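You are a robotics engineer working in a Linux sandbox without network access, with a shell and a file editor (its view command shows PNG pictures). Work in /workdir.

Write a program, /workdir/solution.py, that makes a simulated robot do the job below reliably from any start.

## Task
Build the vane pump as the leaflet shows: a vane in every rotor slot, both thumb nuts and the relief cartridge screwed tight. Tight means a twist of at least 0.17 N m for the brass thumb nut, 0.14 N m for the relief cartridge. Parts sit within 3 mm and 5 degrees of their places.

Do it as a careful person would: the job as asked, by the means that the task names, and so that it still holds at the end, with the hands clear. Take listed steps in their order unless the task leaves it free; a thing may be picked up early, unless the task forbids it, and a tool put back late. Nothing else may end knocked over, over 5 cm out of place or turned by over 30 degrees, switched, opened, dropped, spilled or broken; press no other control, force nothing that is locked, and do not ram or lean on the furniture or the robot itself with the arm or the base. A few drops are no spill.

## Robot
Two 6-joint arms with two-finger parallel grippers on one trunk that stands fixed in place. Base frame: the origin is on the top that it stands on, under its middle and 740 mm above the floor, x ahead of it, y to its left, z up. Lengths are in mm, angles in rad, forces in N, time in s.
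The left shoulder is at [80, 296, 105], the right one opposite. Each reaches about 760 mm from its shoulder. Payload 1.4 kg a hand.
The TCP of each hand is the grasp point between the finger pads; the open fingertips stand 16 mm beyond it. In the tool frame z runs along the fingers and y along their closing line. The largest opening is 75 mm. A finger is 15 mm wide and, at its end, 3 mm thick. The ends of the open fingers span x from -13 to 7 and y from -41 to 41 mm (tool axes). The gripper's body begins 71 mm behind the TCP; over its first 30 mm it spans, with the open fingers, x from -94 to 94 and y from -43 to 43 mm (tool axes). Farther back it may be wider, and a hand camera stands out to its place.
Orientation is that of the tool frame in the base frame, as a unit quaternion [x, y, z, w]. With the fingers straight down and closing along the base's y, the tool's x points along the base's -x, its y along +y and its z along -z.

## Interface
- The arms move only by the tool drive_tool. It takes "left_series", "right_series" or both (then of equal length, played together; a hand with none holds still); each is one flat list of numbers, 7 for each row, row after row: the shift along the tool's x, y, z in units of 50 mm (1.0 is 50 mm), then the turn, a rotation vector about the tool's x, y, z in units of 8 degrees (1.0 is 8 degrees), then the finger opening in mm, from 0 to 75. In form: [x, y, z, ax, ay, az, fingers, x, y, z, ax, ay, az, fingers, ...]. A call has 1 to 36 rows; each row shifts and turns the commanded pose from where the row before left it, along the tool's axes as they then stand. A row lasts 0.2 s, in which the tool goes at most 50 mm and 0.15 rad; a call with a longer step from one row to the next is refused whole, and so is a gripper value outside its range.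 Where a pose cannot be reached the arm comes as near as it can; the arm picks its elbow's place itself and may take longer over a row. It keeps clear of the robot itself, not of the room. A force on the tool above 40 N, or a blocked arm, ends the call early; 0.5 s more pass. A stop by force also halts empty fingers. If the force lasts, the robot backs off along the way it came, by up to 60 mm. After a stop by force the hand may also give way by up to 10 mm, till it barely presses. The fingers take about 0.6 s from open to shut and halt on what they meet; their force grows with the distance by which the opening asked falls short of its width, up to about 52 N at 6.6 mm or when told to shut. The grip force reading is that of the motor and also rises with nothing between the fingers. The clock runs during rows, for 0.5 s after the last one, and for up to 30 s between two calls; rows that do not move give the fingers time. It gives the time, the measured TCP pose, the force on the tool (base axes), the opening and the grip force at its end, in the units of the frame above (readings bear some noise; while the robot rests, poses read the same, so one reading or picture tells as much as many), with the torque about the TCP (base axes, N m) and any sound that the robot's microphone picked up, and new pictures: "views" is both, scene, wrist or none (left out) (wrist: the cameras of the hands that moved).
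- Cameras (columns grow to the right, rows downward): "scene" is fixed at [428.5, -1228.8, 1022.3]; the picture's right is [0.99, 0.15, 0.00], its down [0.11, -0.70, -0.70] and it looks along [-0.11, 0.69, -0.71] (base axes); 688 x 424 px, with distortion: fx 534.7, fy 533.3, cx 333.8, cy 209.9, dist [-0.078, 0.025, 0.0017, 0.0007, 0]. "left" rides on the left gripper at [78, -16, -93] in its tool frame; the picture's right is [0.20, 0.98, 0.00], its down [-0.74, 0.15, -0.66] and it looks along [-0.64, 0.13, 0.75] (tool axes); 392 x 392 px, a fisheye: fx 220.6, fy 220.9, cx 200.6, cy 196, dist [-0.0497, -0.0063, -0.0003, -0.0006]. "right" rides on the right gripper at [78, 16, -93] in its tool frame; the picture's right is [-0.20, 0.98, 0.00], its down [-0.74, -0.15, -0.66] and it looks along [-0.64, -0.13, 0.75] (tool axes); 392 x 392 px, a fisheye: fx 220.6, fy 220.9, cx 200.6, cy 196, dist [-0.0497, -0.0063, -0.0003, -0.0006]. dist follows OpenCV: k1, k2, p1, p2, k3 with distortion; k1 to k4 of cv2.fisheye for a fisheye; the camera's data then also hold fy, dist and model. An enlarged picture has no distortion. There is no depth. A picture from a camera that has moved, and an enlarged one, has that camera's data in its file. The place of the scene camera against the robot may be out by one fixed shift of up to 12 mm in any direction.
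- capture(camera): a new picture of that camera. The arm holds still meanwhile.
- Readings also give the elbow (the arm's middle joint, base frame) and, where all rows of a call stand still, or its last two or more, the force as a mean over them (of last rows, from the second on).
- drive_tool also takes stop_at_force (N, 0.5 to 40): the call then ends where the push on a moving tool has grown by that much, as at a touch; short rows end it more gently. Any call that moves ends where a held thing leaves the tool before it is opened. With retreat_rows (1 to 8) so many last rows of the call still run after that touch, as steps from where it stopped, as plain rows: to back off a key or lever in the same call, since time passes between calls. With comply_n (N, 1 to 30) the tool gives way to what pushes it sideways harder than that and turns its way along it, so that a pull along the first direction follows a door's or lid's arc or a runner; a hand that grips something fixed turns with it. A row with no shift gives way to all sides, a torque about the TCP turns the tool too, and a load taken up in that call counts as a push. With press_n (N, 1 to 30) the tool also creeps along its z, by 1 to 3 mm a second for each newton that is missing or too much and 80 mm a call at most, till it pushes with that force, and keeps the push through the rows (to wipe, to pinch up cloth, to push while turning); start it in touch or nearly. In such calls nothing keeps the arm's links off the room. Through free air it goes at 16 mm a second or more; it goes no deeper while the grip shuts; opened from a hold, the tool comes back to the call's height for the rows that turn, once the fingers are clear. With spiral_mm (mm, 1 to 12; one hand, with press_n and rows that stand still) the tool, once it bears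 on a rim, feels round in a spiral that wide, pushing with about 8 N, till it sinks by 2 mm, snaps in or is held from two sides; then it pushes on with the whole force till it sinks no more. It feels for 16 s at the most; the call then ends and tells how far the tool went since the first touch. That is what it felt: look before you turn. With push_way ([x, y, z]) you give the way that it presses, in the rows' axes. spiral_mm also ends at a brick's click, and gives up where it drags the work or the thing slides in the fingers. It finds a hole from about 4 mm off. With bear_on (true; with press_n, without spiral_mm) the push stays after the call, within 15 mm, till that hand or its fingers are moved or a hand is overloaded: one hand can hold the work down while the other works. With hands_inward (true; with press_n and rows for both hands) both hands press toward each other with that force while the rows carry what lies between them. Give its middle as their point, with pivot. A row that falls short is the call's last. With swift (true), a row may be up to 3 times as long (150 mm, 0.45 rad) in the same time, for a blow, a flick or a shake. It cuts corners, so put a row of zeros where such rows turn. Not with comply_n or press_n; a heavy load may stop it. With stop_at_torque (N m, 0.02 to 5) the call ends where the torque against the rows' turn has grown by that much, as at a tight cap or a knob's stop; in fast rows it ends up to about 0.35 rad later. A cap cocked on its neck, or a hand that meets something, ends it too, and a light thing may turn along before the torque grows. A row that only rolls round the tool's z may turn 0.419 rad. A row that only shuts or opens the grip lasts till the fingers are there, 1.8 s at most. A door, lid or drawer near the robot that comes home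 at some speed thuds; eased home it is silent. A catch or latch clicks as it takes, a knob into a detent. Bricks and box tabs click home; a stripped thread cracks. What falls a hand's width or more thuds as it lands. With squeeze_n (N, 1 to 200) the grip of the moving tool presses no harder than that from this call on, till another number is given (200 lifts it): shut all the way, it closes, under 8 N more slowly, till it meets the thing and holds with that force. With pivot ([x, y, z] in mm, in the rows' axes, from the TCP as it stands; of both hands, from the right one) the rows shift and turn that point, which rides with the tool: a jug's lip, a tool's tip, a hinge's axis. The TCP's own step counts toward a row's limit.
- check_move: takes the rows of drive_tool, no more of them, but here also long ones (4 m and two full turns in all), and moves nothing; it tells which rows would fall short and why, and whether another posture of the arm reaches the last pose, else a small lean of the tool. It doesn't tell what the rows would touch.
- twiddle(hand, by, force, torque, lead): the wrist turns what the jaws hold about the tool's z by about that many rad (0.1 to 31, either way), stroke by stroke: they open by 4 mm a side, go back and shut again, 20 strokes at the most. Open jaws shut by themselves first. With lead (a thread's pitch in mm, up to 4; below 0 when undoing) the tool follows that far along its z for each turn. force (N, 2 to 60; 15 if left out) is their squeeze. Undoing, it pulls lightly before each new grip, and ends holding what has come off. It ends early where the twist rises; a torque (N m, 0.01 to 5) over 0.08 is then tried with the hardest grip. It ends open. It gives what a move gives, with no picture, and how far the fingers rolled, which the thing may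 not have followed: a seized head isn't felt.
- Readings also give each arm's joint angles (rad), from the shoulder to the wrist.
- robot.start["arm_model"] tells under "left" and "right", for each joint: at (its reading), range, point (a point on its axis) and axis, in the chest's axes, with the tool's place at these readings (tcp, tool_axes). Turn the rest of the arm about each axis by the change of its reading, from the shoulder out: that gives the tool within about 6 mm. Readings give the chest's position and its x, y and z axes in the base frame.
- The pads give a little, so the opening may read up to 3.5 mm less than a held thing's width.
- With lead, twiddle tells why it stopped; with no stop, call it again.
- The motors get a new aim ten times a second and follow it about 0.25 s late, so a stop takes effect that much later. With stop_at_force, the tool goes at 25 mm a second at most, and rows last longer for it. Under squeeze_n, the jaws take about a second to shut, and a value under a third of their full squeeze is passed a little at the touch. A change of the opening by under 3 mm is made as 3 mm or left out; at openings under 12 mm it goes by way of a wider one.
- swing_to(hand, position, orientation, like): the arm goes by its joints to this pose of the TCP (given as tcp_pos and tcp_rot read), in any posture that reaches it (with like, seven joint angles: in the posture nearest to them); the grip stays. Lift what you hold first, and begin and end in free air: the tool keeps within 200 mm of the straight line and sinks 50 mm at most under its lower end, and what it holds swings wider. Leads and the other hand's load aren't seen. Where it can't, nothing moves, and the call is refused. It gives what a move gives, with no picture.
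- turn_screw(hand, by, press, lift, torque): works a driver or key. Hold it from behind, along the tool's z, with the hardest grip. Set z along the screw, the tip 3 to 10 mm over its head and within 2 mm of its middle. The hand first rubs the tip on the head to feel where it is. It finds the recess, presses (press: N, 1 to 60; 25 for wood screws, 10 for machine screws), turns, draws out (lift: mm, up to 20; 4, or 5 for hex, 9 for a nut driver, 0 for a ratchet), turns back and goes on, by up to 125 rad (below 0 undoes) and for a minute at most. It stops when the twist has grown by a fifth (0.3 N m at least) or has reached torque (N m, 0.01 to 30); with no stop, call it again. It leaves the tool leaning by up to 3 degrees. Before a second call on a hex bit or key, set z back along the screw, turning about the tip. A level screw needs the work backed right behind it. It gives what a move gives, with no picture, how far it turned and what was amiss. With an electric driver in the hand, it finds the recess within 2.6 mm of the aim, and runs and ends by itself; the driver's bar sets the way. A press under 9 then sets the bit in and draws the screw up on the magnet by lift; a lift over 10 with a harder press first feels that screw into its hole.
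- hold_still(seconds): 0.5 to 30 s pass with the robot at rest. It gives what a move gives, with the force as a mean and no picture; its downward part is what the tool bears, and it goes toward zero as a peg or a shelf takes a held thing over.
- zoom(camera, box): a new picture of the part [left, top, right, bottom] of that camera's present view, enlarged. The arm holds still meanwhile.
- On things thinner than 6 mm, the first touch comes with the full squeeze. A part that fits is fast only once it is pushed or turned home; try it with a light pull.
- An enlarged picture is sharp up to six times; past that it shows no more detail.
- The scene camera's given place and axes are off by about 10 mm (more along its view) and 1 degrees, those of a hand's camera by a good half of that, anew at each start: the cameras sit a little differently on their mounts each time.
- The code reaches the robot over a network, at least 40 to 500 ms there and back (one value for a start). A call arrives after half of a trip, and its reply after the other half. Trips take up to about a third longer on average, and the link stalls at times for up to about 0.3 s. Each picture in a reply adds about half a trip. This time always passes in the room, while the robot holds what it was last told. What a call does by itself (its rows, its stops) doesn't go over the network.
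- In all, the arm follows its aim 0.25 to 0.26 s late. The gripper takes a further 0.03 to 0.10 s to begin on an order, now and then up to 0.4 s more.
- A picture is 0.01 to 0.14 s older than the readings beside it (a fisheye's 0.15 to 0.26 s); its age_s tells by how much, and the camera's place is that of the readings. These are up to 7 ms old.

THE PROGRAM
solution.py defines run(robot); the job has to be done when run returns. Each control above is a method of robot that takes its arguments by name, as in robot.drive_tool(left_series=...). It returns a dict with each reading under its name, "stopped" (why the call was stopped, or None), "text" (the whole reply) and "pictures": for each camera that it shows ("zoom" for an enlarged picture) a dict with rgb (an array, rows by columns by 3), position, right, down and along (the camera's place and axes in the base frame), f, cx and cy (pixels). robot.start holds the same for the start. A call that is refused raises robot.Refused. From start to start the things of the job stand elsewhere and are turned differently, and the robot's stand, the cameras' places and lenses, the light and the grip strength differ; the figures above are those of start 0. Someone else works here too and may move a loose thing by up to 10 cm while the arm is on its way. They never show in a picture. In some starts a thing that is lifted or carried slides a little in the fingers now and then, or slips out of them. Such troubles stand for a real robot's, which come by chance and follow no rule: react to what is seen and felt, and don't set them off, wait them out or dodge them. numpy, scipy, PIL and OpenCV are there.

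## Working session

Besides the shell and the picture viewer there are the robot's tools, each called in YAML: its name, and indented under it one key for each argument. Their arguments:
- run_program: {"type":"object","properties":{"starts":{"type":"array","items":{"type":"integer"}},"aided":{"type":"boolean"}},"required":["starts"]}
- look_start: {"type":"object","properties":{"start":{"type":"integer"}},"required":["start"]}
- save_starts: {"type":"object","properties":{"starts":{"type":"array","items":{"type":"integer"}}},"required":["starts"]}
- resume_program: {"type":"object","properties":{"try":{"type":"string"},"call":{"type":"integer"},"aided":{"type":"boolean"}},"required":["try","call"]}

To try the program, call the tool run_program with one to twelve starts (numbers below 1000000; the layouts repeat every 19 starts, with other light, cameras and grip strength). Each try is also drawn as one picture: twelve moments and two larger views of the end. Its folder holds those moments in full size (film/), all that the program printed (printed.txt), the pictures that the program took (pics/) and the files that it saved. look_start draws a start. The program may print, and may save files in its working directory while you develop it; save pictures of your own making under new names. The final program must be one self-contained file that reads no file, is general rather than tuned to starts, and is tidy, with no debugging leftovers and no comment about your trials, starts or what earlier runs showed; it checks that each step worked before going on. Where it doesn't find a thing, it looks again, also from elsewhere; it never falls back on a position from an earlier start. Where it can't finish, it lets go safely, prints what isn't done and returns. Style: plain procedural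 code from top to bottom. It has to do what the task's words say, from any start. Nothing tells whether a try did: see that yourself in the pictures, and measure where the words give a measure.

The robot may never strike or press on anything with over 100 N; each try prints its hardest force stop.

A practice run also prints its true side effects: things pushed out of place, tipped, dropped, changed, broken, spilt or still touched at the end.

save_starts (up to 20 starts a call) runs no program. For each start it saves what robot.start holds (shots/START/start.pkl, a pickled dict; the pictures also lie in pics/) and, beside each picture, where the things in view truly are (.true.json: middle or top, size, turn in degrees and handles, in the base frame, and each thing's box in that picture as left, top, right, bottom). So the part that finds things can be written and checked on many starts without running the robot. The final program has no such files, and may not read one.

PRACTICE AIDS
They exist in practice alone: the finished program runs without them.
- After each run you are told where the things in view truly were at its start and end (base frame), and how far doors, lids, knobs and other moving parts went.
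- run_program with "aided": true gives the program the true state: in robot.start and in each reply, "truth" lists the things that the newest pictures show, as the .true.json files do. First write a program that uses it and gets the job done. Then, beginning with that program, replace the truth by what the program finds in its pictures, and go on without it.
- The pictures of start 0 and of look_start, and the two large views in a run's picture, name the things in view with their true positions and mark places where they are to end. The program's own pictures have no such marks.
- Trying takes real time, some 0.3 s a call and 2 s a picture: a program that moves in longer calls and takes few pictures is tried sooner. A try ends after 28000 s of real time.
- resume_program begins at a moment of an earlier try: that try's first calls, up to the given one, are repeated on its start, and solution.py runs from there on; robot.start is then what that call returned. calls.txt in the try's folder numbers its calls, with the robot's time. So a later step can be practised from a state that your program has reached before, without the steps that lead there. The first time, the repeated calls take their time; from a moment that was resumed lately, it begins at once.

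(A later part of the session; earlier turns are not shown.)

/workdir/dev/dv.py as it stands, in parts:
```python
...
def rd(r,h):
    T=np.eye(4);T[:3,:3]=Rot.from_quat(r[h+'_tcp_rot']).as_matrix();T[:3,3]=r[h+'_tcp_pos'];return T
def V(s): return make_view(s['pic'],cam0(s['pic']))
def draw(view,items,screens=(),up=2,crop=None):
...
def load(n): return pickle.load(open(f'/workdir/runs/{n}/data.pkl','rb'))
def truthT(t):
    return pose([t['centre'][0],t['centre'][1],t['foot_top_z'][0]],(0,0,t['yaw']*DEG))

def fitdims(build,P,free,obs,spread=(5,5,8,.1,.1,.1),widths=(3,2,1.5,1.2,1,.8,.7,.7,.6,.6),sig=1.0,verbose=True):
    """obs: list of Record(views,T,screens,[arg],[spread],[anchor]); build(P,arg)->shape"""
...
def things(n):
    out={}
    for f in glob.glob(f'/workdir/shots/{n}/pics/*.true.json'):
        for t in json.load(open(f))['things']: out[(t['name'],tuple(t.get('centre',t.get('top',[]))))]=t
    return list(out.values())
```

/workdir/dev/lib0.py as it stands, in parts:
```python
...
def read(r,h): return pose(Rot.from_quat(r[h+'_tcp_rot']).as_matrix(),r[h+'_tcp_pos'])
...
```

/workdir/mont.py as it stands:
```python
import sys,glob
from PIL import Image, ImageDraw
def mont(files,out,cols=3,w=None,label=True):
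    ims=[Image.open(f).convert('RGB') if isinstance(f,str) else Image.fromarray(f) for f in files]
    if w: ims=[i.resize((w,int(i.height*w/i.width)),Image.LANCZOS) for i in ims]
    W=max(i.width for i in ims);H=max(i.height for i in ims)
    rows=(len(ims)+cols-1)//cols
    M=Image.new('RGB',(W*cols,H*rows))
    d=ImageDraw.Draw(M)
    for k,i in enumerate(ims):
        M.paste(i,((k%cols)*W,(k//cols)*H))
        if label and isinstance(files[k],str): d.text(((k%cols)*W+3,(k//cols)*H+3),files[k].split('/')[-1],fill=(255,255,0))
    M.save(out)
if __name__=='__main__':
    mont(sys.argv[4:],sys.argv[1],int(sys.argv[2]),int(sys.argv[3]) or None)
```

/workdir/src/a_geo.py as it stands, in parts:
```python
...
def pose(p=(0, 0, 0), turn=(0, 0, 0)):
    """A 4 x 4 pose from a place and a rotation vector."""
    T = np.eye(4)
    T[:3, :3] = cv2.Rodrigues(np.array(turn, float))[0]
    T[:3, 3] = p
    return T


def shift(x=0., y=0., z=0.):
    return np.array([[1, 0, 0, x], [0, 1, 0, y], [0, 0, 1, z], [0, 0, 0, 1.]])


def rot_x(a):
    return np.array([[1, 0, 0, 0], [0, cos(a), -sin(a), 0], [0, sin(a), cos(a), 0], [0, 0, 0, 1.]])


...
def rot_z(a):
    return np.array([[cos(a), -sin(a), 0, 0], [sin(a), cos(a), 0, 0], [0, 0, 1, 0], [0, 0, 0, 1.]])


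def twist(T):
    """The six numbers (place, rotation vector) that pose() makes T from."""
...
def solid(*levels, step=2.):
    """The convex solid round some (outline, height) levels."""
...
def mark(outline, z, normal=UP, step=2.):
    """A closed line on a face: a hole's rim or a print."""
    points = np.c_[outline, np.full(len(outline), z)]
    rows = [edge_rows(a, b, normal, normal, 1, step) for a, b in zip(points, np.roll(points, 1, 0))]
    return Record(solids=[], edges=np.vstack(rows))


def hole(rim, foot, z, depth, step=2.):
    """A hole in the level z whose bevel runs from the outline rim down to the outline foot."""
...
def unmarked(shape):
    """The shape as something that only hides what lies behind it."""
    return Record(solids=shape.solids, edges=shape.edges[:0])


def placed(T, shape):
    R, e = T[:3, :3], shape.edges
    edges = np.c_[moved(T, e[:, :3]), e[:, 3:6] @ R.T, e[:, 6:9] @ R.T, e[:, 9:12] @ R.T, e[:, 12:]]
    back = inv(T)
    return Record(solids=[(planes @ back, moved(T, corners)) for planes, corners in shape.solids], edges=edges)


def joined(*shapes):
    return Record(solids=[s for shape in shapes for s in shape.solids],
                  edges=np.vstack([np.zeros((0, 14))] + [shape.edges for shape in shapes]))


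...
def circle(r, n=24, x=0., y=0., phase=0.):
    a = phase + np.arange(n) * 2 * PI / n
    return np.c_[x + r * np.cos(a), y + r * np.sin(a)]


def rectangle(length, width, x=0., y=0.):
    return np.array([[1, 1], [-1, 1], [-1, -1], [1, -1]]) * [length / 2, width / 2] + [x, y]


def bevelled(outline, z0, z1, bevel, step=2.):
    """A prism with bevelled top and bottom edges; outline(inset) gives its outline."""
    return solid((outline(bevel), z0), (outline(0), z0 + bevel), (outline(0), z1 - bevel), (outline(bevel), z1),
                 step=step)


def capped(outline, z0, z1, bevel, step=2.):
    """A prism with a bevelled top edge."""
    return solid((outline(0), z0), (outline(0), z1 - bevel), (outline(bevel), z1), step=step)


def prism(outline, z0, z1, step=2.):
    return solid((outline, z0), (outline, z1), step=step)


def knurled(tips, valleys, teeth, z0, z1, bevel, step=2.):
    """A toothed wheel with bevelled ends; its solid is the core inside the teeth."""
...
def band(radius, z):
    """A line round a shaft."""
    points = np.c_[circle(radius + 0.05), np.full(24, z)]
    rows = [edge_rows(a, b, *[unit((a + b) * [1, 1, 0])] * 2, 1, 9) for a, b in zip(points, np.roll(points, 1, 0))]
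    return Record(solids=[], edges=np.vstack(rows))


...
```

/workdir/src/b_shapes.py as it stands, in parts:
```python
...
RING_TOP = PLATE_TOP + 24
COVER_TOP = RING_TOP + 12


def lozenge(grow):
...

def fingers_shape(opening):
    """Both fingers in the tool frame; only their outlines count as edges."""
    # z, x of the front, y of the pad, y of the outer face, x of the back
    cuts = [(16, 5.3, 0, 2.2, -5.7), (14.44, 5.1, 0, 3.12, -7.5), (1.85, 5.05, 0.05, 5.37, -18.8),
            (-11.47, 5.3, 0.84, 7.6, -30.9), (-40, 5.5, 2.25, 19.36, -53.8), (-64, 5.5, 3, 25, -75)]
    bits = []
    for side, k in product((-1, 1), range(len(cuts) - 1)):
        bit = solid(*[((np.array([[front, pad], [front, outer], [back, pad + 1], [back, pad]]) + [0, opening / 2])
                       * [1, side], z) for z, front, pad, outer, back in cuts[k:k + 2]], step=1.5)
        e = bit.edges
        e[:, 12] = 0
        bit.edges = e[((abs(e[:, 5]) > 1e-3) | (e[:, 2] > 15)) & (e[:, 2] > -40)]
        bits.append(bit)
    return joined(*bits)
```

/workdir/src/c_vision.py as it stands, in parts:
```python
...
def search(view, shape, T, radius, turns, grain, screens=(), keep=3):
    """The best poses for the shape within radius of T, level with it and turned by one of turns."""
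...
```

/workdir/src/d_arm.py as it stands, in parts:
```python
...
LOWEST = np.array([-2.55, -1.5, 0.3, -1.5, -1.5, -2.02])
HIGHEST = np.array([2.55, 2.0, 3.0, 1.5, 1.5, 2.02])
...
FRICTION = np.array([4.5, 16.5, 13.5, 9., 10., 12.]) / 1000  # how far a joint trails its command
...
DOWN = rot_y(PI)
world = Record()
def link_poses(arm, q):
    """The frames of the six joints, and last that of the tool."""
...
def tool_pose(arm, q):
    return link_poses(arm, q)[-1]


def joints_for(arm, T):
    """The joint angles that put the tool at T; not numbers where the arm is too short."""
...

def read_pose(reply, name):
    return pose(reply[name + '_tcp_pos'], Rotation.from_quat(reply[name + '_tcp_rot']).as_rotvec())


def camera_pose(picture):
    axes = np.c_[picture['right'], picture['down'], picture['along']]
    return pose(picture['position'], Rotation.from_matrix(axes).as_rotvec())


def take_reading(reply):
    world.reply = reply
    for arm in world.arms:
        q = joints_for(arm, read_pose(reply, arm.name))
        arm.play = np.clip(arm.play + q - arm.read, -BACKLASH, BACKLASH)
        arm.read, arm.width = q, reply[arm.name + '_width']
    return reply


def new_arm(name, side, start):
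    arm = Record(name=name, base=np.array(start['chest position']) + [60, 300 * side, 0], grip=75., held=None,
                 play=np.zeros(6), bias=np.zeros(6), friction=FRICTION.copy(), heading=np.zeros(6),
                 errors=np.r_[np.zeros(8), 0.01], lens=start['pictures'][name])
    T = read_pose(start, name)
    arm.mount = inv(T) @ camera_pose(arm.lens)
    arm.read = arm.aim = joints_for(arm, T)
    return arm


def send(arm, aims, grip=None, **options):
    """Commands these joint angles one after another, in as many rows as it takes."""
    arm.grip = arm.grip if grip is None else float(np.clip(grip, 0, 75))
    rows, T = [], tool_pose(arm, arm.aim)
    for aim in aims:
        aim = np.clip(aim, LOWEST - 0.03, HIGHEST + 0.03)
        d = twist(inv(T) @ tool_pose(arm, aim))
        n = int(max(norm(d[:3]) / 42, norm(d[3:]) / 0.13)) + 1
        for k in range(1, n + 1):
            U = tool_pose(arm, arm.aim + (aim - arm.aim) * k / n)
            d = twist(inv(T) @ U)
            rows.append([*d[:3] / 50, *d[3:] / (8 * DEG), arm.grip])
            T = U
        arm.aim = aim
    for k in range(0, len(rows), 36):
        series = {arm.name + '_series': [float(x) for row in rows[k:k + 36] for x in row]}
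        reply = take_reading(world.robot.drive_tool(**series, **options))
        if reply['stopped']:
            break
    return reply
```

View /workdir/v/a.png

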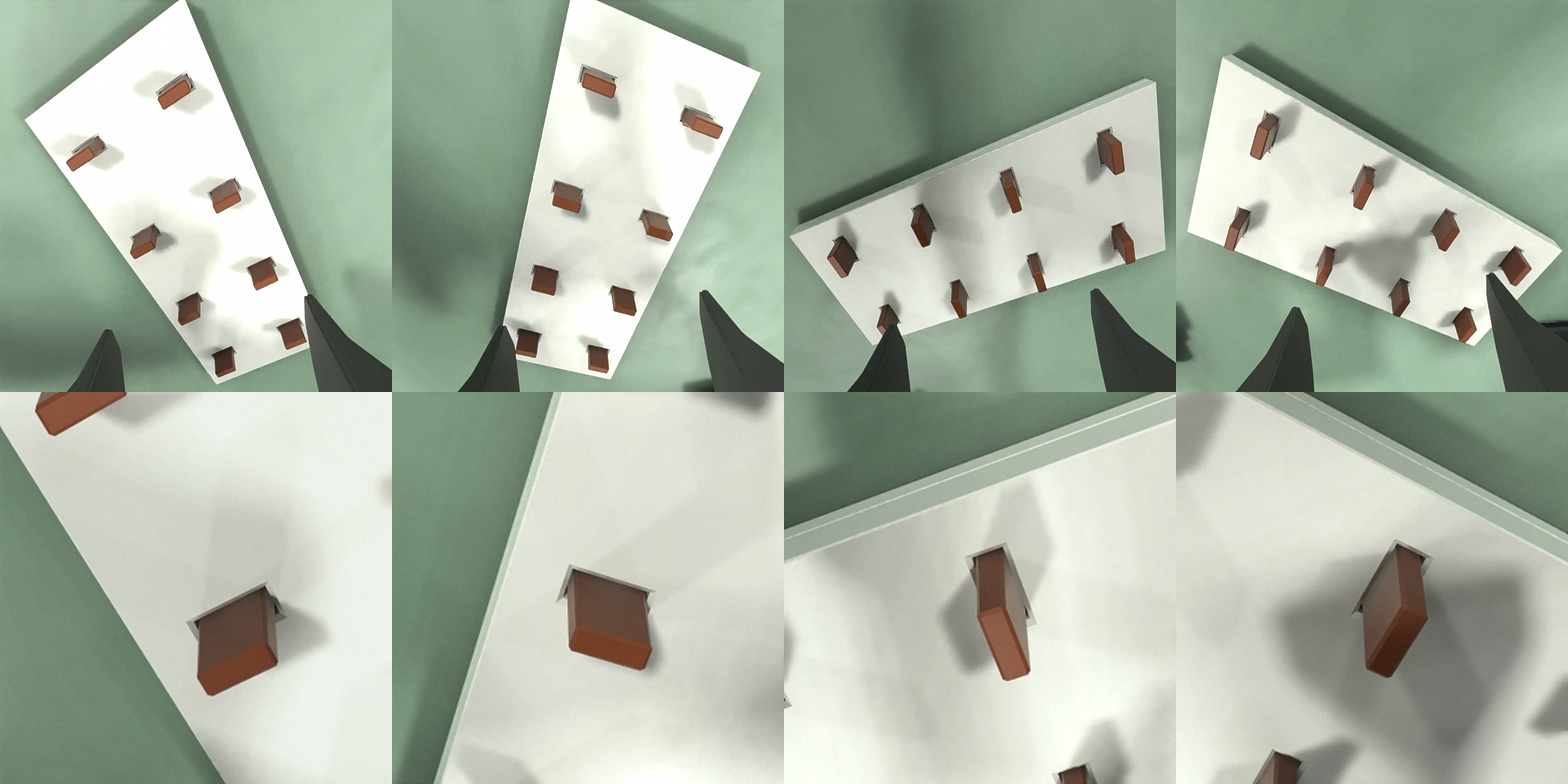

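```bash
cd /workdir; cat > dev/t12.py <<'E'
exec(open('/workdir/dev/dv.py').read())
d=load('007_start4')
S=[s for s in d['shots'] if 'vane' in s['tag'] or 'tray' in s['tag']]
H=truthT([t for t in things(4) if t['name']=='vane holder'][0])
def vane(P):
    b=P['b']
    o=lambda i: np.vstack([rectangle(P['t']-2*i,P['w']-2*max(i,b)),rectangle(P['t']-2*max(i,b),P['w']-2*i)])
    return bevelled(o,P['z0'],P['z1'],b,1.5)
def build(P,arg=None):
    bits=[capped(lambda i:rectangle(P['L']-2*i,P['W']-2*i),0,12,P['hb'],4)]
    for x in (-60,-20,20,60):
        for y in (-20,20):
            bits.append(placed(shift(x,y),vane(P)))
            bits.append(hole(rectangle(P['rt'],P['rw'],x,y),rectangle(P['ft'],P['fw'],x,y),12,P['d'],1.5))
    return joined(*bits)
P=dict(L=160,W=70,hb=.3,t=4,w=11,z0=4,z1=28,b=.5,rt=7.5,rw=14.5,ft=5.2,fw=12.2,d=1.2)
obs=[]
for s in S[:4]:
    v=V(s);fing=placed(rd(s['r'],s['h']),fingers_shape(75))
    b=search(v,build(P),H,40,np.arange(-8,9,2)*DEG,1.5,[fing])
    r=max([fit([(v,build(P),[fing])],x[1],[20,20,20,.1,.1,.1],widths=(20,14,10,7,5,3,2,1.5,1)) for x in b],key=lambda r:r.score)
    print('%.2f'%r.score,twist(inv(H)@r.T)*[1,1,1,57,57,57])
    obs.append(Record(views=[v],T=r.T,screens=[fing]))
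for s in S[4:]:
    v=V(s)
    rs=[fit([(v,build(P),[])],o.T,[10,10,10,.05,.05,.05],widths=(40,30,20,14,10,7,5,3,2,1.5,1)) for o in obs[:4]]
    r=max(rs,key=lambda r:r.score);print('%.2f'%r.score,twist(inv(H)@r.T)*[1,1,1,57,57,57])
    obs.append(Record(views=[v],T=r.T,screens=[]))
P=fitdims(build,P,['L','W','t','w','z1','b','rt','rw','ft','fw','d','hb'],[o for o in obs])
mont([draw(o.views[0],[(build(P),o.T)],up=1) for o in obs[:2]]+[draw(o.views[0],[(build(P),o.T)],up=2)[200:592,200:592] for o in obs[4:]][1:3],'v/a.png',4)
E
python dev/t12.py
```

```text
0.42 [ 11.78  -2.23 -11.56  -0.7   -1.02  -1.54]
0.39 [  7.61   4.07 -10.9   -0.65  -1.05  -1.22]
0.41 [  0.43   6.71 -10.67  -0.32  -1.38  -1.23]
0.43 [-6.15  3.26 -9.57  0.02 -1.57 -1.18]
0.46 [ 14.7   -3.85 -11.74  -1.01  -2.53  -1.39]
0.54 [ 5.93  3.37 -2.44  0.92 -4.25 -1.42]
0.45 [  2.51  10.94 -15.48   5.71  -2.52  -1.52]
0.37 [-10.3   11.05 -28.32   4.07  -5.84  -2.4 ]
score 0.445 L=160.01(0.05) W=70.07(0.03) t=4.21(0.02) w=10.98(0.02) z1=28.19(0.06) b=0.44(0.01) rt=6.18(0.03) rw=13.40(0.04) ft=4.73(0.05) fw=11.94(0.05) d=0.53(0.07) hb=-0.01(0.01)
```

View /workdir/v/a.png

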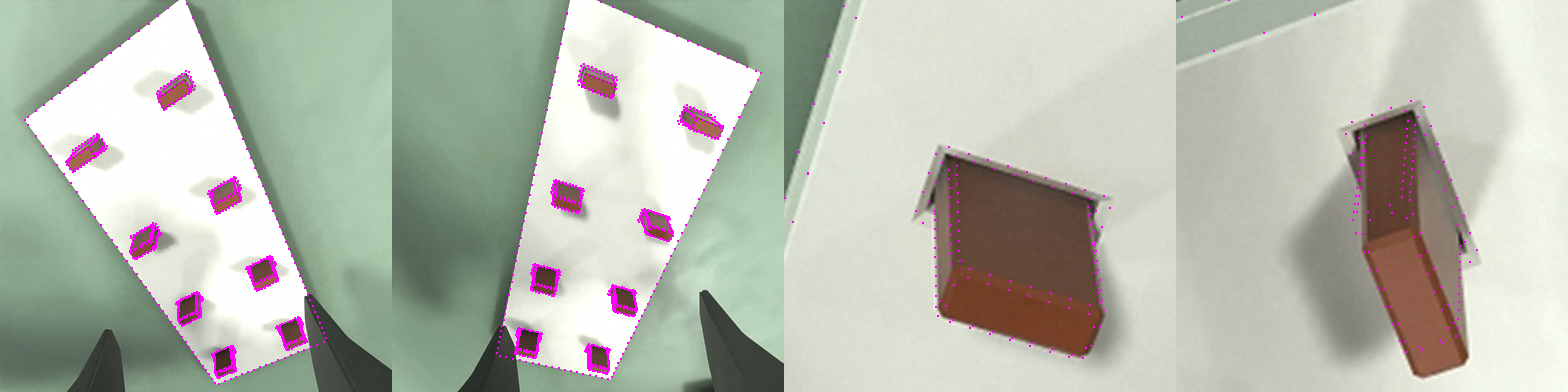

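```bash
cd /workdir; python - <<'E'
s=open('dev/t12.py').read()
a=s.index('for s in S[4:]');b=s.index('P=fitdims')
s=s[:a]+'''for s,o in zip(S[4:],obs[:4]):
    v=V(s);rs=[]
    for dz in (-3,0,3):
        b=search(v,build(P),shift(0,0,dz)@o.T,12,[0],.25)
        rs+=[fit([(v,build(P),[])],x[1],[3,3,3,.003,.003,.003],widths=(5,3,2,1.5,1)) for x in b]
    r=max(rs,key=lambda r:r.score);print('%.2f'%r.score,twist(inv(H)@r.T)*[1,1,1,57,57,57])
    obs.append(Record(views=[v],T=r.T,screens=[],anchor=r.T,spread=[3,3,3,.004,.004,.004]))
'''+s[b:]
open('dev/t12.py','w').write(s.replace("obs[:2]]+","obs[:0]]+").replace("[1:3],'v/a","[:4],'v/a"))
E
python dev/t12.py
```

```text
0.42 [ 11.78  -2.23 -11.56  -0.7   -1.02  -1.54]
0.39 [  7.61   4.07 -10.9   -0.65  -1.05  -1.22]
0.41 [  0.43   6.71 -10.67  -0.32  -1.38  -1.23]
0.43 [-6.15  3.26 -9.57  0.02 -1.57 -1.18]
0.42 [ 13.8   -3.68 -11.54  -0.8   -1.09  -1.73]
0.49 [  7.89   3.97 -11.15  -0.58  -1.09  -1.22]
0.51 [ 0.45  6.45 -9.81 -0.07 -1.48 -1.28]
0.53 [-5.75  3.12 -9.11  0.2  -1.73 -1.25]
score 0.492 L=160.08(0.05) W=70.08(0.03) t=4.03(0.01) w=11.01(0.02) z1=28.34(0.04) b=0.50(0.01) rt=6.28(0.02) rw=13.49(0.03) ft=4.77(0.03) fw=12.00(0.04) d=0.72(0.05) hb=-0.01(0.01)
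```

View /workdir/v/a.png

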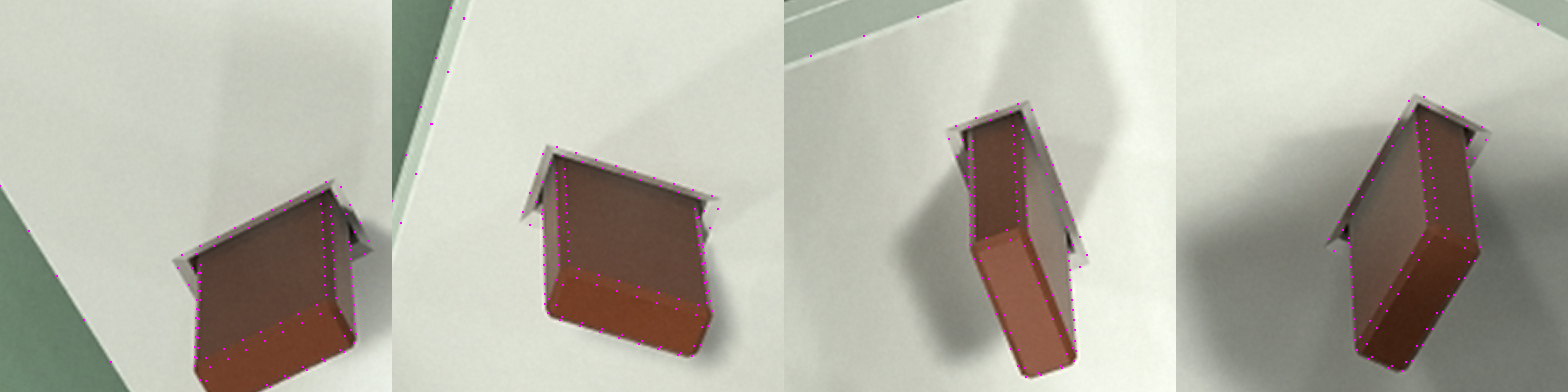

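```bash
cd /workdir; cat dev/t6.py; timeout 300 python dev/t6.py 2>&1 | tail -30 | cut -c1-220; python - <<'E'
exec(open('/workdir/dev/dv.py').read())
print([t for t in things(4) if 'nut' in t['name'] or 'rotor' in t['name'] or 'cart' in t['name']])
E
```

```text
exec(open('/workdir/dev/dv.py').read())
import lib0 as L
from scipy.optimize import least_squares
out=pickle.load(open('dev/kin.pkl','rb'))
def chain(h,a):
    F=[];T=shift(60,300*L.SIDE[h],105)
    F.append((T,2));T=T@rot_z(a[0])@shift(20)
    F.append((T,1));T=T@rot_y(a[1])@shift(0,0,264)
    F.append((T,1));T=T@rot_y(a[2]-PI/2)@shift(245,0,60)
    F.append((T,1));T=T@rot_y(a[3]-PI/2)@shift(0,0,-74)
    F.append((T,0));T=T@rot_x(a[4])
    F.append((T,2));T=T@rot_z(a[5])@rot_y(PI)@shift(44,0,166.3)
    return F,T
def grav(h,a):
    F,T=chain(h,a);P=[f[0][:3,3] for f in F]
    masses=[(1,(P[1]+P[2])/2,1.2),(2,(P[2]+P[3])/2,1.0),(3,P[4],.5),(4,P[4],.4),(5,moved(T,[-30,0,-100]),.9)]
    return np.array([sum(np.cross(p-F[j][0][:3,3],[0,0,-9.81*m])@F[j][0][:3,F[j][1]] for k,p,m in masses if k>=j)/1000 for j in range(6)])
for run in sorted({o.run for o in out}):
    oo=[o for o in out if o.run==run];h=oo[0].h;d=load(run)
    A=np.array([L.joints(o.r,h) for o in oo])
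    A=np.array([L.ik(h,rd(o.r,h),False) for o in oo])
    cm={round(l['r']['clock'],2):l['cmd'] for l in d['log']}
    lag=np.array([L.ik(h,cm[round(o.r['clock'],2)],False) for o in oo])-A
    prev=np.sign(np.diff(A,axis=0,prepend=A[:1]))
    G=np.array([grav(h,a) for a in A])
    mount=inv(rd(oo[0].r,h))@oo[0].cam
    P0=oo[0].T;P0=pose([*P0[:2,3],0],(0,0,yaw_of(P0)))
    def res(x,use,raw=False):
        Pm=shift(x[0],x[1])@P0@rot_z(x[2]/1000);R=[]
        for o,a,g,s in zip(oo,A,G,prev):
            aa=a+x[3:9]/1000+use[0]*x[15:21]*g/1000+use[1]*x[21:27]*s/1000+use[2]*x[27:33]*(a-A.mean(0))/1000
            cam=chain(h,aa)[1]@mount@pose(x[9:12],x[12:15]/1000)
            e=twist(inv(o.T)@o.cam@inv(cam)@Pm)
            R.append(e*[1,1,1,57.3,57.3,57.3] if raw else np.linalg.cholesky(inv(o.cov+np.diag([.1,.1,.1,.001,.001,.001])**2)).T@e)
        if raw: return np.array(R)
        return np.r_[np.ravel(R),x[3:9]/40,x[9:12]/5,x[12:15]/10,x[15:21]/10,x[21:27]/10,x[27:]/30]
    print(run,h,'range',np.ptp(A,axis=0),'G',G.mean(0))
    for use in [(0,0,0),(1,0,0),(0,1,0),(1,1,0),(1,1,1)]:
        s=least_squares(res,np.zeros(33),args=(use,),loss='soft_l1');x=s.x
        print('  ',use,'rms',res(x,use,True).std(0),*(['off',x[3:9].round(0),'mount',x[9:15].round(1),'g',x[15:21].round(1),'bl',x[21:27].round(1),'sc',x[27:].round(0)] if use in[(1,1,0),(1,1,1)] else []))
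006_start10 right range [0.74 0.53 0.74 0.3  0.33 3.7 ] G [ 0.    7.46  5.67 -0.01 -0.01  0.  ]
   (0, 0, 0) rms [0.79 0.65 0.66 0.21 0.2  0.26]
   (1, 0, 0) rms [0.77 0.6  0.63 0.19 0.21 0.26]
   (0, 1, 0) rms [0.55 0.53 0.66 0.14 0.17 0.13]
   (1, 1, 0) rms [0.51 0.49 0.68 0.16 0.19 0.13] off [  0.  -8.  15.  32. -29.   3.] mount [  3.7   1.2 -12.1   3.6   2.2  -0.5] g [ 0.   0.8 -2.2 11.1  2.  -3.1] bl [-2.2 -1.3 -0.1 -1.  -2.3 -2. ] sc [0. 0. 0. 0. 0. 0.]
   (1, 1, 1) rms [0.48 0.47 0.67 0.17 0.21 0.13] off [  0. -13.   0.  34. -29.   3.] mount [  3.7   0.7 -11.8   3.7   2.   -0.6] g [-0.   1.1  0.6 11.6  2.1 -3.9] bl [-2.3 -1.5 -0.2 -1.1 -2.2 -2.1] sc [ 3.  6.  4. 10. -7
006_start18 right range [0.72 0.52 0.6  0.2  0.19 3.6 ] G [ 0.    7.14  5.65 -0.02 -0.03  0.  ]
   (0, 0, 0) rms [0.68 0.7  0.71 0.16 0.12 0.22]
   (1, 0, 0) rms [0.69 0.51 0.46 0.21 0.15 0.22]
   (0, 1, 0) rms [0.37 0.5  0.5  0.17 0.1  0.08]
   (1, 1, 0) rms [0.32 0.29 0.4  0.15 0.12 0.08] off [ -0. -21.  36.  23. -10.  18.] mount [-0.3  3.8 -3.7  4.9 -2.2 -3.1] g [ 0.   1.5 -2.4 16.7  6.2 -0.1] bl [-3.  -1.1  0.1 -0.8 -1.4 -1.4] sc [0. 0. 0. 0. 0. 0.]
   (1, 1, 1) rms [0.33 0.25 0.39 0.16 0.12 0.08] off [-0. -5. 26. 21. -9. 18.] mount [-0.3  4.  -3.8  4.1 -2.2 -3.1] g [-0.  -1.2  0.4 17.4  1.3 -0.5] bl [-3.1 -1.2  0.  -1.  -1.4 -1.2] sc [ 3. 24. -2.  8. -8. -0.]
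006_start2 left range [0.19 0.3  0.43 0.22 0.28 0.78] G [ 0.    9.89  5.76  0.12  0.11 -0.01]
   (0, 0, 0) rms [0.9  1.28 0.72 0.17 0.15 0.16]
   (1, 0, 0) rms [0.86 1.26 0.7  0.14 0.12 0.16]
   (0, 1, 0) rms [0.54 0.86 0.63 0.1  0.1  0.16]
   (1, 1, 0) rms [0.54 0.82 0.62 0.1  0.09 0.14] off [-0. 25. -5. 33. 38. 16.] mount [ 2.   6.9 -4.5  0.2  2.9  0. ] g [-0.  -0.2  2.9  0.7 31.1 52.6] bl [-2.5 -1.  -0.  -1.4 -2.2 -1.8] sc [0. 0. 0. 0. 0. 0.]
   (1, 1, 1) rms [0.54 0.8  0.62 0.1  0.09 0.12] off [ 0. -5. 17. 30. 39. 17.] mount [ 2.6  6.5 -2.9 -2.3  2.9 -0.4] g [ 0.   1.5  2.   2.   2.3 12.3] bl [-2.6 -1.  -0.  -1.3 -2.2 -2.1] sc [ 15. -11.  -5.  -3. -19.   8.]
006_start4 right range [0.73 0.62 0.67 0.2  0.21 3.32] G [ 0.    7.46  5.63 -0.04  0.02  0.  ]
   (0, 0, 0) rms [0.78 0.57 0.6  0.14 0.14 0.27]
   (1, 0, 0) rms [0.74 0.52 0.41 0.16 0.16 0.27]
   (0, 1, 0) rms [0.39 0.42 0.46 0.14 0.11 0.08]
   (1, 1, 0) rms [0.39 0.38 0.4  0.13 0.11 0.08] off [ 0. -9. 24.  1. 10. 25.] mount [ -5.1   2.1 -14.5   2.2   3.7   3.9] g [-0.   0.6 -2.3  8.1 -4.2  0.1] bl [-2.7 -0.3 -0.1 -1.2 -1.5 -2.7] sc [0. 0. 0. 0. 0. 0.]
   (1, 1, 1) rms [0.37 0.38 0.4  0.13 0.12 0.08] off [-0. -1.  9. 10. 10. 25.] mount [ -5.1   0.4 -12.8   2.2   3.9   3.9] g [ 0.  -0.7 -1.1  8.8 -6.8 -1. ] bl [-2.8 -0.5 -0.3 -1.4 -1.4 -2.3] sc [  3.  14.   2.   1. -17.
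006_start9 left range [0.23 0.38 0.56 0.2  0.26 1.03] G [ 0.    9.78  5.75  0.12 -0.12  0.01]
   (0, 0, 0) rms [0.85 1.04 0.84 0.18 0.16 0.23]
   (1, 0, 0) rms [0.84 0.92 0.69 0.13 0.15 0.22]
   (0, 1, 0) rms [0.5  0.46 0.68 0.12 0.13 0.09]
   (1, 1, 0) rms [0.43 0.43 0.63 0.12 0.11 0.08] off [ 0. -7. 51. 21. -8.  0.] mount [ -0.9   6.2 -12.8   0.7  -1.9  -1.1] g [-0.   0.2 -5.1 12.9  8.8 -3.3] bl [-2.8 -1.  -0.2 -1.1 -2.2 -2.8] sc [0. 0. 0. 0. 0. 0.]
   (1, 1, 1) rms [0.44 0.43 0.59 0.12 0.13 0.07] off [  0.  20.  15.  48. -10.  -0.] mount [-1.1  3.2 -9.1  1.9 -1.7 -0.7] g [-0.  -1.1 -6.  14.8 -1.9 -2.1] bl [-2.7 -1.  -0.2 -1.1 -2.1 -2.6] sc [ -8.   8.   7. -13. -26.
[{'name': 'slotted rotor', 'centre': [197.0, -105.0, 12.0], 'size': [42.0, 42.0, 24.0], 'yaw': -162.0, 'tilt': 0, 'foot_top_z': [0.0, 24.0]}, {'name': 'brass thumb nut', 'centre': [317.0, -28.0, 7.0], 'size': [25.0, 25.0, 13.0], 'yaw': -150.0, 'tilt': 0, 'foot_top_z': [0.0, 13.0], 'box': [-22, 96, -4, 124]}, {'name': 'brass thumb nut', 'centre': [504.0, -237.0, 7.0], 'size': [25.0, 25.0, 13.0], 'yaw': -51.0, 'tilt': 0, 'foot_top_z': [0.0, 13.0]}, {'name': 'relief cartridge', 'centre': [532.0, -473.0, 13.0], 'size': [26.0, 26.0, 42.0], 'yaw': 45.0, 'tilt': 90, 'foot_top_z': [0.0, 26.0]}]
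```

```bash
cd /workdir; python - <<'E'
s=open('src/b_shapes.py').read()
a=s.index('def fingers_shape')
s=s[:a]+'''def rotor_shape():
    return bevelled(lambda i: circle(21 - i, 32), 0, 24, 0.5)


def vane_shape():
    return bevelled(lambda i: np.r_[rectangle(11 - 2 * i, 3), rectangle(10, 4 - 2 * i)], 0, 24, 0.5, 1.5)


def holder_shape():
    pockets = [hole(rectangle(6.4, 13.6, x, y), rectangle(4.8, 12, x, y), 12, 0.8, 1.5) for x, y in POCKETS]
    return joined(prism(rectangle(160, 70), 0, 12, 4), *pockets)


def nut_shape():
    return joined(knurled(12.5, 11.84, 24, 2.94, 13, 0.34), unmarked(prism(circle(6), 0, 2.9)),
                  hole(circle(3.79, 16), circle(3.35, 16), 13.05, 0.44))


def cartridge_shape():
    return joined(bevelled(lambda i: circle(6 - i), 0, 19, 1.23), band(5.95, 5.52), band(5.95, 6.53),
                  bevelled(lambda i: circle(10.74 - i / 0.866, 6, phase=PI / 6), 15.95, 25, 1.14),
                  knurled(13, 12.27, 20, 23.94, 41.94, 0.5))


def leaflet_shape():
    """The frame is in the middle of the sheet's lower edge, with x to the reader's right."""
    prints = [mark(rectangle(137, 68, 100.5, 46), 0.05, step=10), mark(rectangle(400, 88, 0, 227), 0.05, step=14)]
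    sheet = joined(prism(rectangle(420, 302, 0, 151), -2, 0, 10), *prints)
    return joined(placed(rot_x(60.8 * DEG), sheet), prism(rectangle(420, 200, 0, 101), 0, 2, 10))


# Cuts through a finger: z, x of the front, y of the pad, y of the outer face, x of the back.
FINGER = np.array([(16, 5.3, 0, 2.2, -5.7), (14.44, 5.1, 0, 3.12, -7.5), (1.85, 5.05, 0.05, 5.37, -18.8),
                   (-11.47, 5.3, 0.84, 7.6, -30.9), (-40, 5.5, 2.25, 19.36, -53.8), (-64, 5.5, 3, 25, -75)])


def fingers_shape(opening):
    """Both fingers in the tool frame; only their outlines count as edges."""
    bits = []
    for side, k in product((-1, 1), range(len(FINGER) - 1)):
        bit = solid(*[((np.array([[front, pad], [front, outer], [back, pad + 1], [back, pad]]) + [0, opening / 2])
                       * [1, side], z) for z, front, pad, outer, back in FINGER[k:k + 2]], step=1.5)
        e = bit.edges
        e[:, 12] = 0
        bit.edges = e[((abs(e[:, 5]) > 1e-3) | (e[:, 2] > 15)) & (e[:, 2] > -40)]
        bits.append(bit)
    return joined(*bits)
'''
s=s.replace("COVER_TOP = RING_TOP + 12\n","COVER_TOP = RING_TOP + 12\nPOCKETS = list(product((-60, -20, 20, 60), (-20, 20)))\n")
open('src/b_shapes.py','w').write(s)
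s=open('src/d_arm.py').read()
s=s.replace('''def take_reading(reply):
    world.reply = reply
    for arm in world.arms:
        q = joints_for(arm, read_pose(reply, arm.name))
''','''def read_joints(arm, reply):
    """The joint angles of a reply, refined by the place of the tool that comes with them."""
    j = reply[arm.name + '_joint angles']
    T = tool_pose(arm, [-arm.side * j[0], j[1], j[3], j[4], arm.side * (j[5] - PI / 2), arm.side * j[6]])
    T[:3, 3] += 0.7 * (reply[arm.name + '_tcp_pos'] - T[:3, 3])
    return joints_for(arm, T)


def take_reading(reply):
    world.reply = reply
    for arm in world.arms:
        q = read_joints(arm, reply)
''')
s=s.replace('''def read_pose(reply, name):
    return pose(reply[name + '_tcp_pos'], Rotation.from_quat(reply[name + '_tcp_rot']).as_rotvec())


''','')
a=s.index('def new_arm');b=s.index('def send')
s=s[:a]+'''def new_arm(name, side, start):
    arm = Record(name=name, side=side, base=np.round(start['chest position']) + [60, 300 * side, 0], grip=75.,
                 held=None, play=np.zeros(6), bias=np.zeros(6), friction=FRICTION.copy(), heading=np.zeros(6),
                 lens=start['pictures'][name])
    arm.read = arm.aim = read_joints(arm, start)
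    arm.mount = inv(tool_pose(arm, arm.read)) @ camera_pose(arm.lens)
    return arm


'''+s[b:]
open('src/d_arm.py','w').write(s)
E
cat > dev/t12.py <<'E'
exec(open('/workdir/dev/dv.py').read())
st=pickle.load(open('shots/4/start.pkl','rb'))
a=new_arm('right',-1,st)
print(a.mount)
for roll in (0,1.57):
  for r in range(150,540,30):
    zs=[z for z in range(15,300,2) if (lambda q:((q>=LOWEST)&(q<=HIGHEST)).all())(joints_for(a,shift(60+r,-300,z)@rot_z(roll)@DOWN))]
    print(roll,r,(zs[0],zs[-1]) if zs else None,end='; ')
  print()
for q in ([0,-.35,2,1.49,0,0],[0,-.5,1.9,1.4,0,0],[0,-.7,1.9,1.49,0,0],[0,-.6,2.0,1.49,0,0]):
    F=link_poses(a,q);print(q,F[6][:3,3]-[60,-300,0],F[6][:3,2],F[2][:3,3]-[60,-300,0],F[3][:3,3]-[60,-300,0])
print([ (j['range'],j['at']) for j in st['arm_model']['right']['joints']] if 'joints' in st['arm_model']['right'] else st['arm_model']['right'])
for n in range(19):
    if n==14: continue
    st=pickle.load(open(f'shots/{n}/start.pkl','rb'));print(n,st['left_tcp_pos'],st['right_tcp_pos'],st['pictures']['scene']['position'],end=' | ')
E
python dev/t12.py
```

```text
[[ -0.2   -0.74  -0.64  78.35]
 [  0.98  -0.16  -0.13  15.9 ]
 [ -0.    -0.66   0.75 -93.12]
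 [  0.     0.     0.     1.  ]]
0 150 (15, 159); 0 180 (15, 167); 0 210 (15, 169); 0 240 (15, 169); 0 270 (15, 167); 0 300 (15, 159); 0 330 (15, 149); 0 360 (15, 133); 0 390 (15, 113); 0 420 (15, 83); 0 450 (15, 43); 0 480 None; 0 510 None; 
1.57 150 (15, 145); 1.57 180 (15, 157); 1.57 210 (15, 165); 1.57 240 (15, 169); 1.57 270 (15, 171); 1.57 300 (15, 167); 1.57 330 (15, 163); 1.57 360 (15, 153); 1.57 390 (15, 139); 1.57 420 (15, 121); 1.57 450 (15, 95); 1.57 480 (15, 61); 1.57 510 None; 
[0, -0.35, 2, 1.49, 0, 0] [134.84   0.   153.05] [ 0.  0. -1.] [-70.53   0.   352.99] [178.45   0.   393.42]
[0, -0.5, 1.9, 1.4, 0, 0] [163.71   0.   196.3 ] [ 0.33  0.   -0.94] [-106.57    0.    336.68] [124.67   0.   437.45]
[0, -0.7, 1.9, 1.49, 0, 0] [121.81   0.   216.21] [ 0.44  0.   -0.9 ] [-150.07    0.    306.92] [ 56.53   0.   451.62]
[0, -0.6, 2.0, 1.49, 0, 0] [119.38   0.   179.97] [ 0.25  0.   -0.97] [-129.07    0.    322.89] [102.17   0.   423.66]
{'at': [-1.08978, 0.38816, 0.0, 1.39173, 1.36415, 1.58057, -1.07076], 'range': [[-2.58309, 3.01942], [-1.53589, 2.05949], [0.0, 0.0], [0.03491, 3.05433], [-1.53589, 1.53589], [0.03491, 3.10669], [-2.05949, 2.05949]], 'point': [[60.0, -300.0, -40.9], [69.3, -317.7, 0.0], [69.3, -317.7, 0.0], [115.5, -406.3, 244.4], [232.1, -629.8, 252.2], [250.3, -664.7, 178.2], [231.7, -629.8, 142.9]], 'axis': [[0.0, 0.0, 1.0], [0.8865, 0.4626, 0.0], [0.0, 0.0, 0.0], [0.8865, 0.4626, 0.0], [0.8865, 0.4626, 0.0], [-0.4626, 0.8865, 0.0024], [-0.0098, -0.0024, -0.9999]], 'slides': [False, False, False, False, False, False, False], 'tcp': [186.4, -629.2, 12.4], 'tool_axes': [[-0.9998, 0.0191, 0.0098], [0.019, 0.9998, -0.0026], [-0.0098, -0.0024, -0.9999]]}
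0 [387.8, 220.3, 126.8] [186.5, -629.9, 117.4] [  428.5 -1228.8  1022.3] | 1 [398.1, 294.6, 104.6] [186.7, -629.3, 117.8] [-188.4  368.2  932.7] | 2 [398.2, 295.1, 114.5] [83.7, -641.4, 118.6] [ 24.7 369.2 954.8] | 3 [306.5, 294.3, 126.2] [186.6, -629.8, 117.4] [ 461.5 -793.1  896.7] | 4 [306.1, 295.1, 123.3] [186.4, -629.3, 117.3] [ 524.6 -914.8  731.8] | 5 [299.0, 242.8, 128.9] [398.7, -294.7, 126.8] [ 303.1 -974.2  749.9] | 6 [397.7, 293.9, 116.5] [388.2, -219.4, 123.4] [ 524.  1856.4 1332.4] | 7 [305.4, 294.4, 116.3] [397.4, -295.7, 121.7] [ 597.3 -774.7  920.5] | 8 [305.5, 295.0, 135.9] [400.3, -294.8, 132.5] [  419.2 -1262.4   855.4] | 9 [397.3, 294.6, 114.8] [397.4, -295.4, 122.0] [ -58.6  121.  1074.1] | 10 [396.5, 295.3, 119.8] [186.0, -629.2, 118.1] [-146.2  463.7  831.5] | 11 [397.0, 294.2, 106.8] [397.8, -294.7, 121.3] [-387.2  123.6  696.5] | 12 [298.8, 242.8, 143.4] [398.5, -295.0, 121.9] [-322.   196.2  663.7] | 13 [298.8, 242.6, 115.3] [399.1, -294.3, 122.1] [-503.8   -5.2  677.4] | 15 [305.1, 295.3, 129.6] [398.2, -294.7, 121.9] [-357.8  167.   735. ] | 16 [397.5, 294.8, 120.1] [398.5, -295.2, 121.5] [ 546.3 1077.6  690.4] | 17 [396.7, 294.3, 148.9] [398.4, -295.1, 122.2] [  743.8 -1098.1   887.7] | 18 [397.9, 294.4, 131.6] [186.2, -629.0, 117.3] [ 647.2 -815.5  776.8] | 
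```

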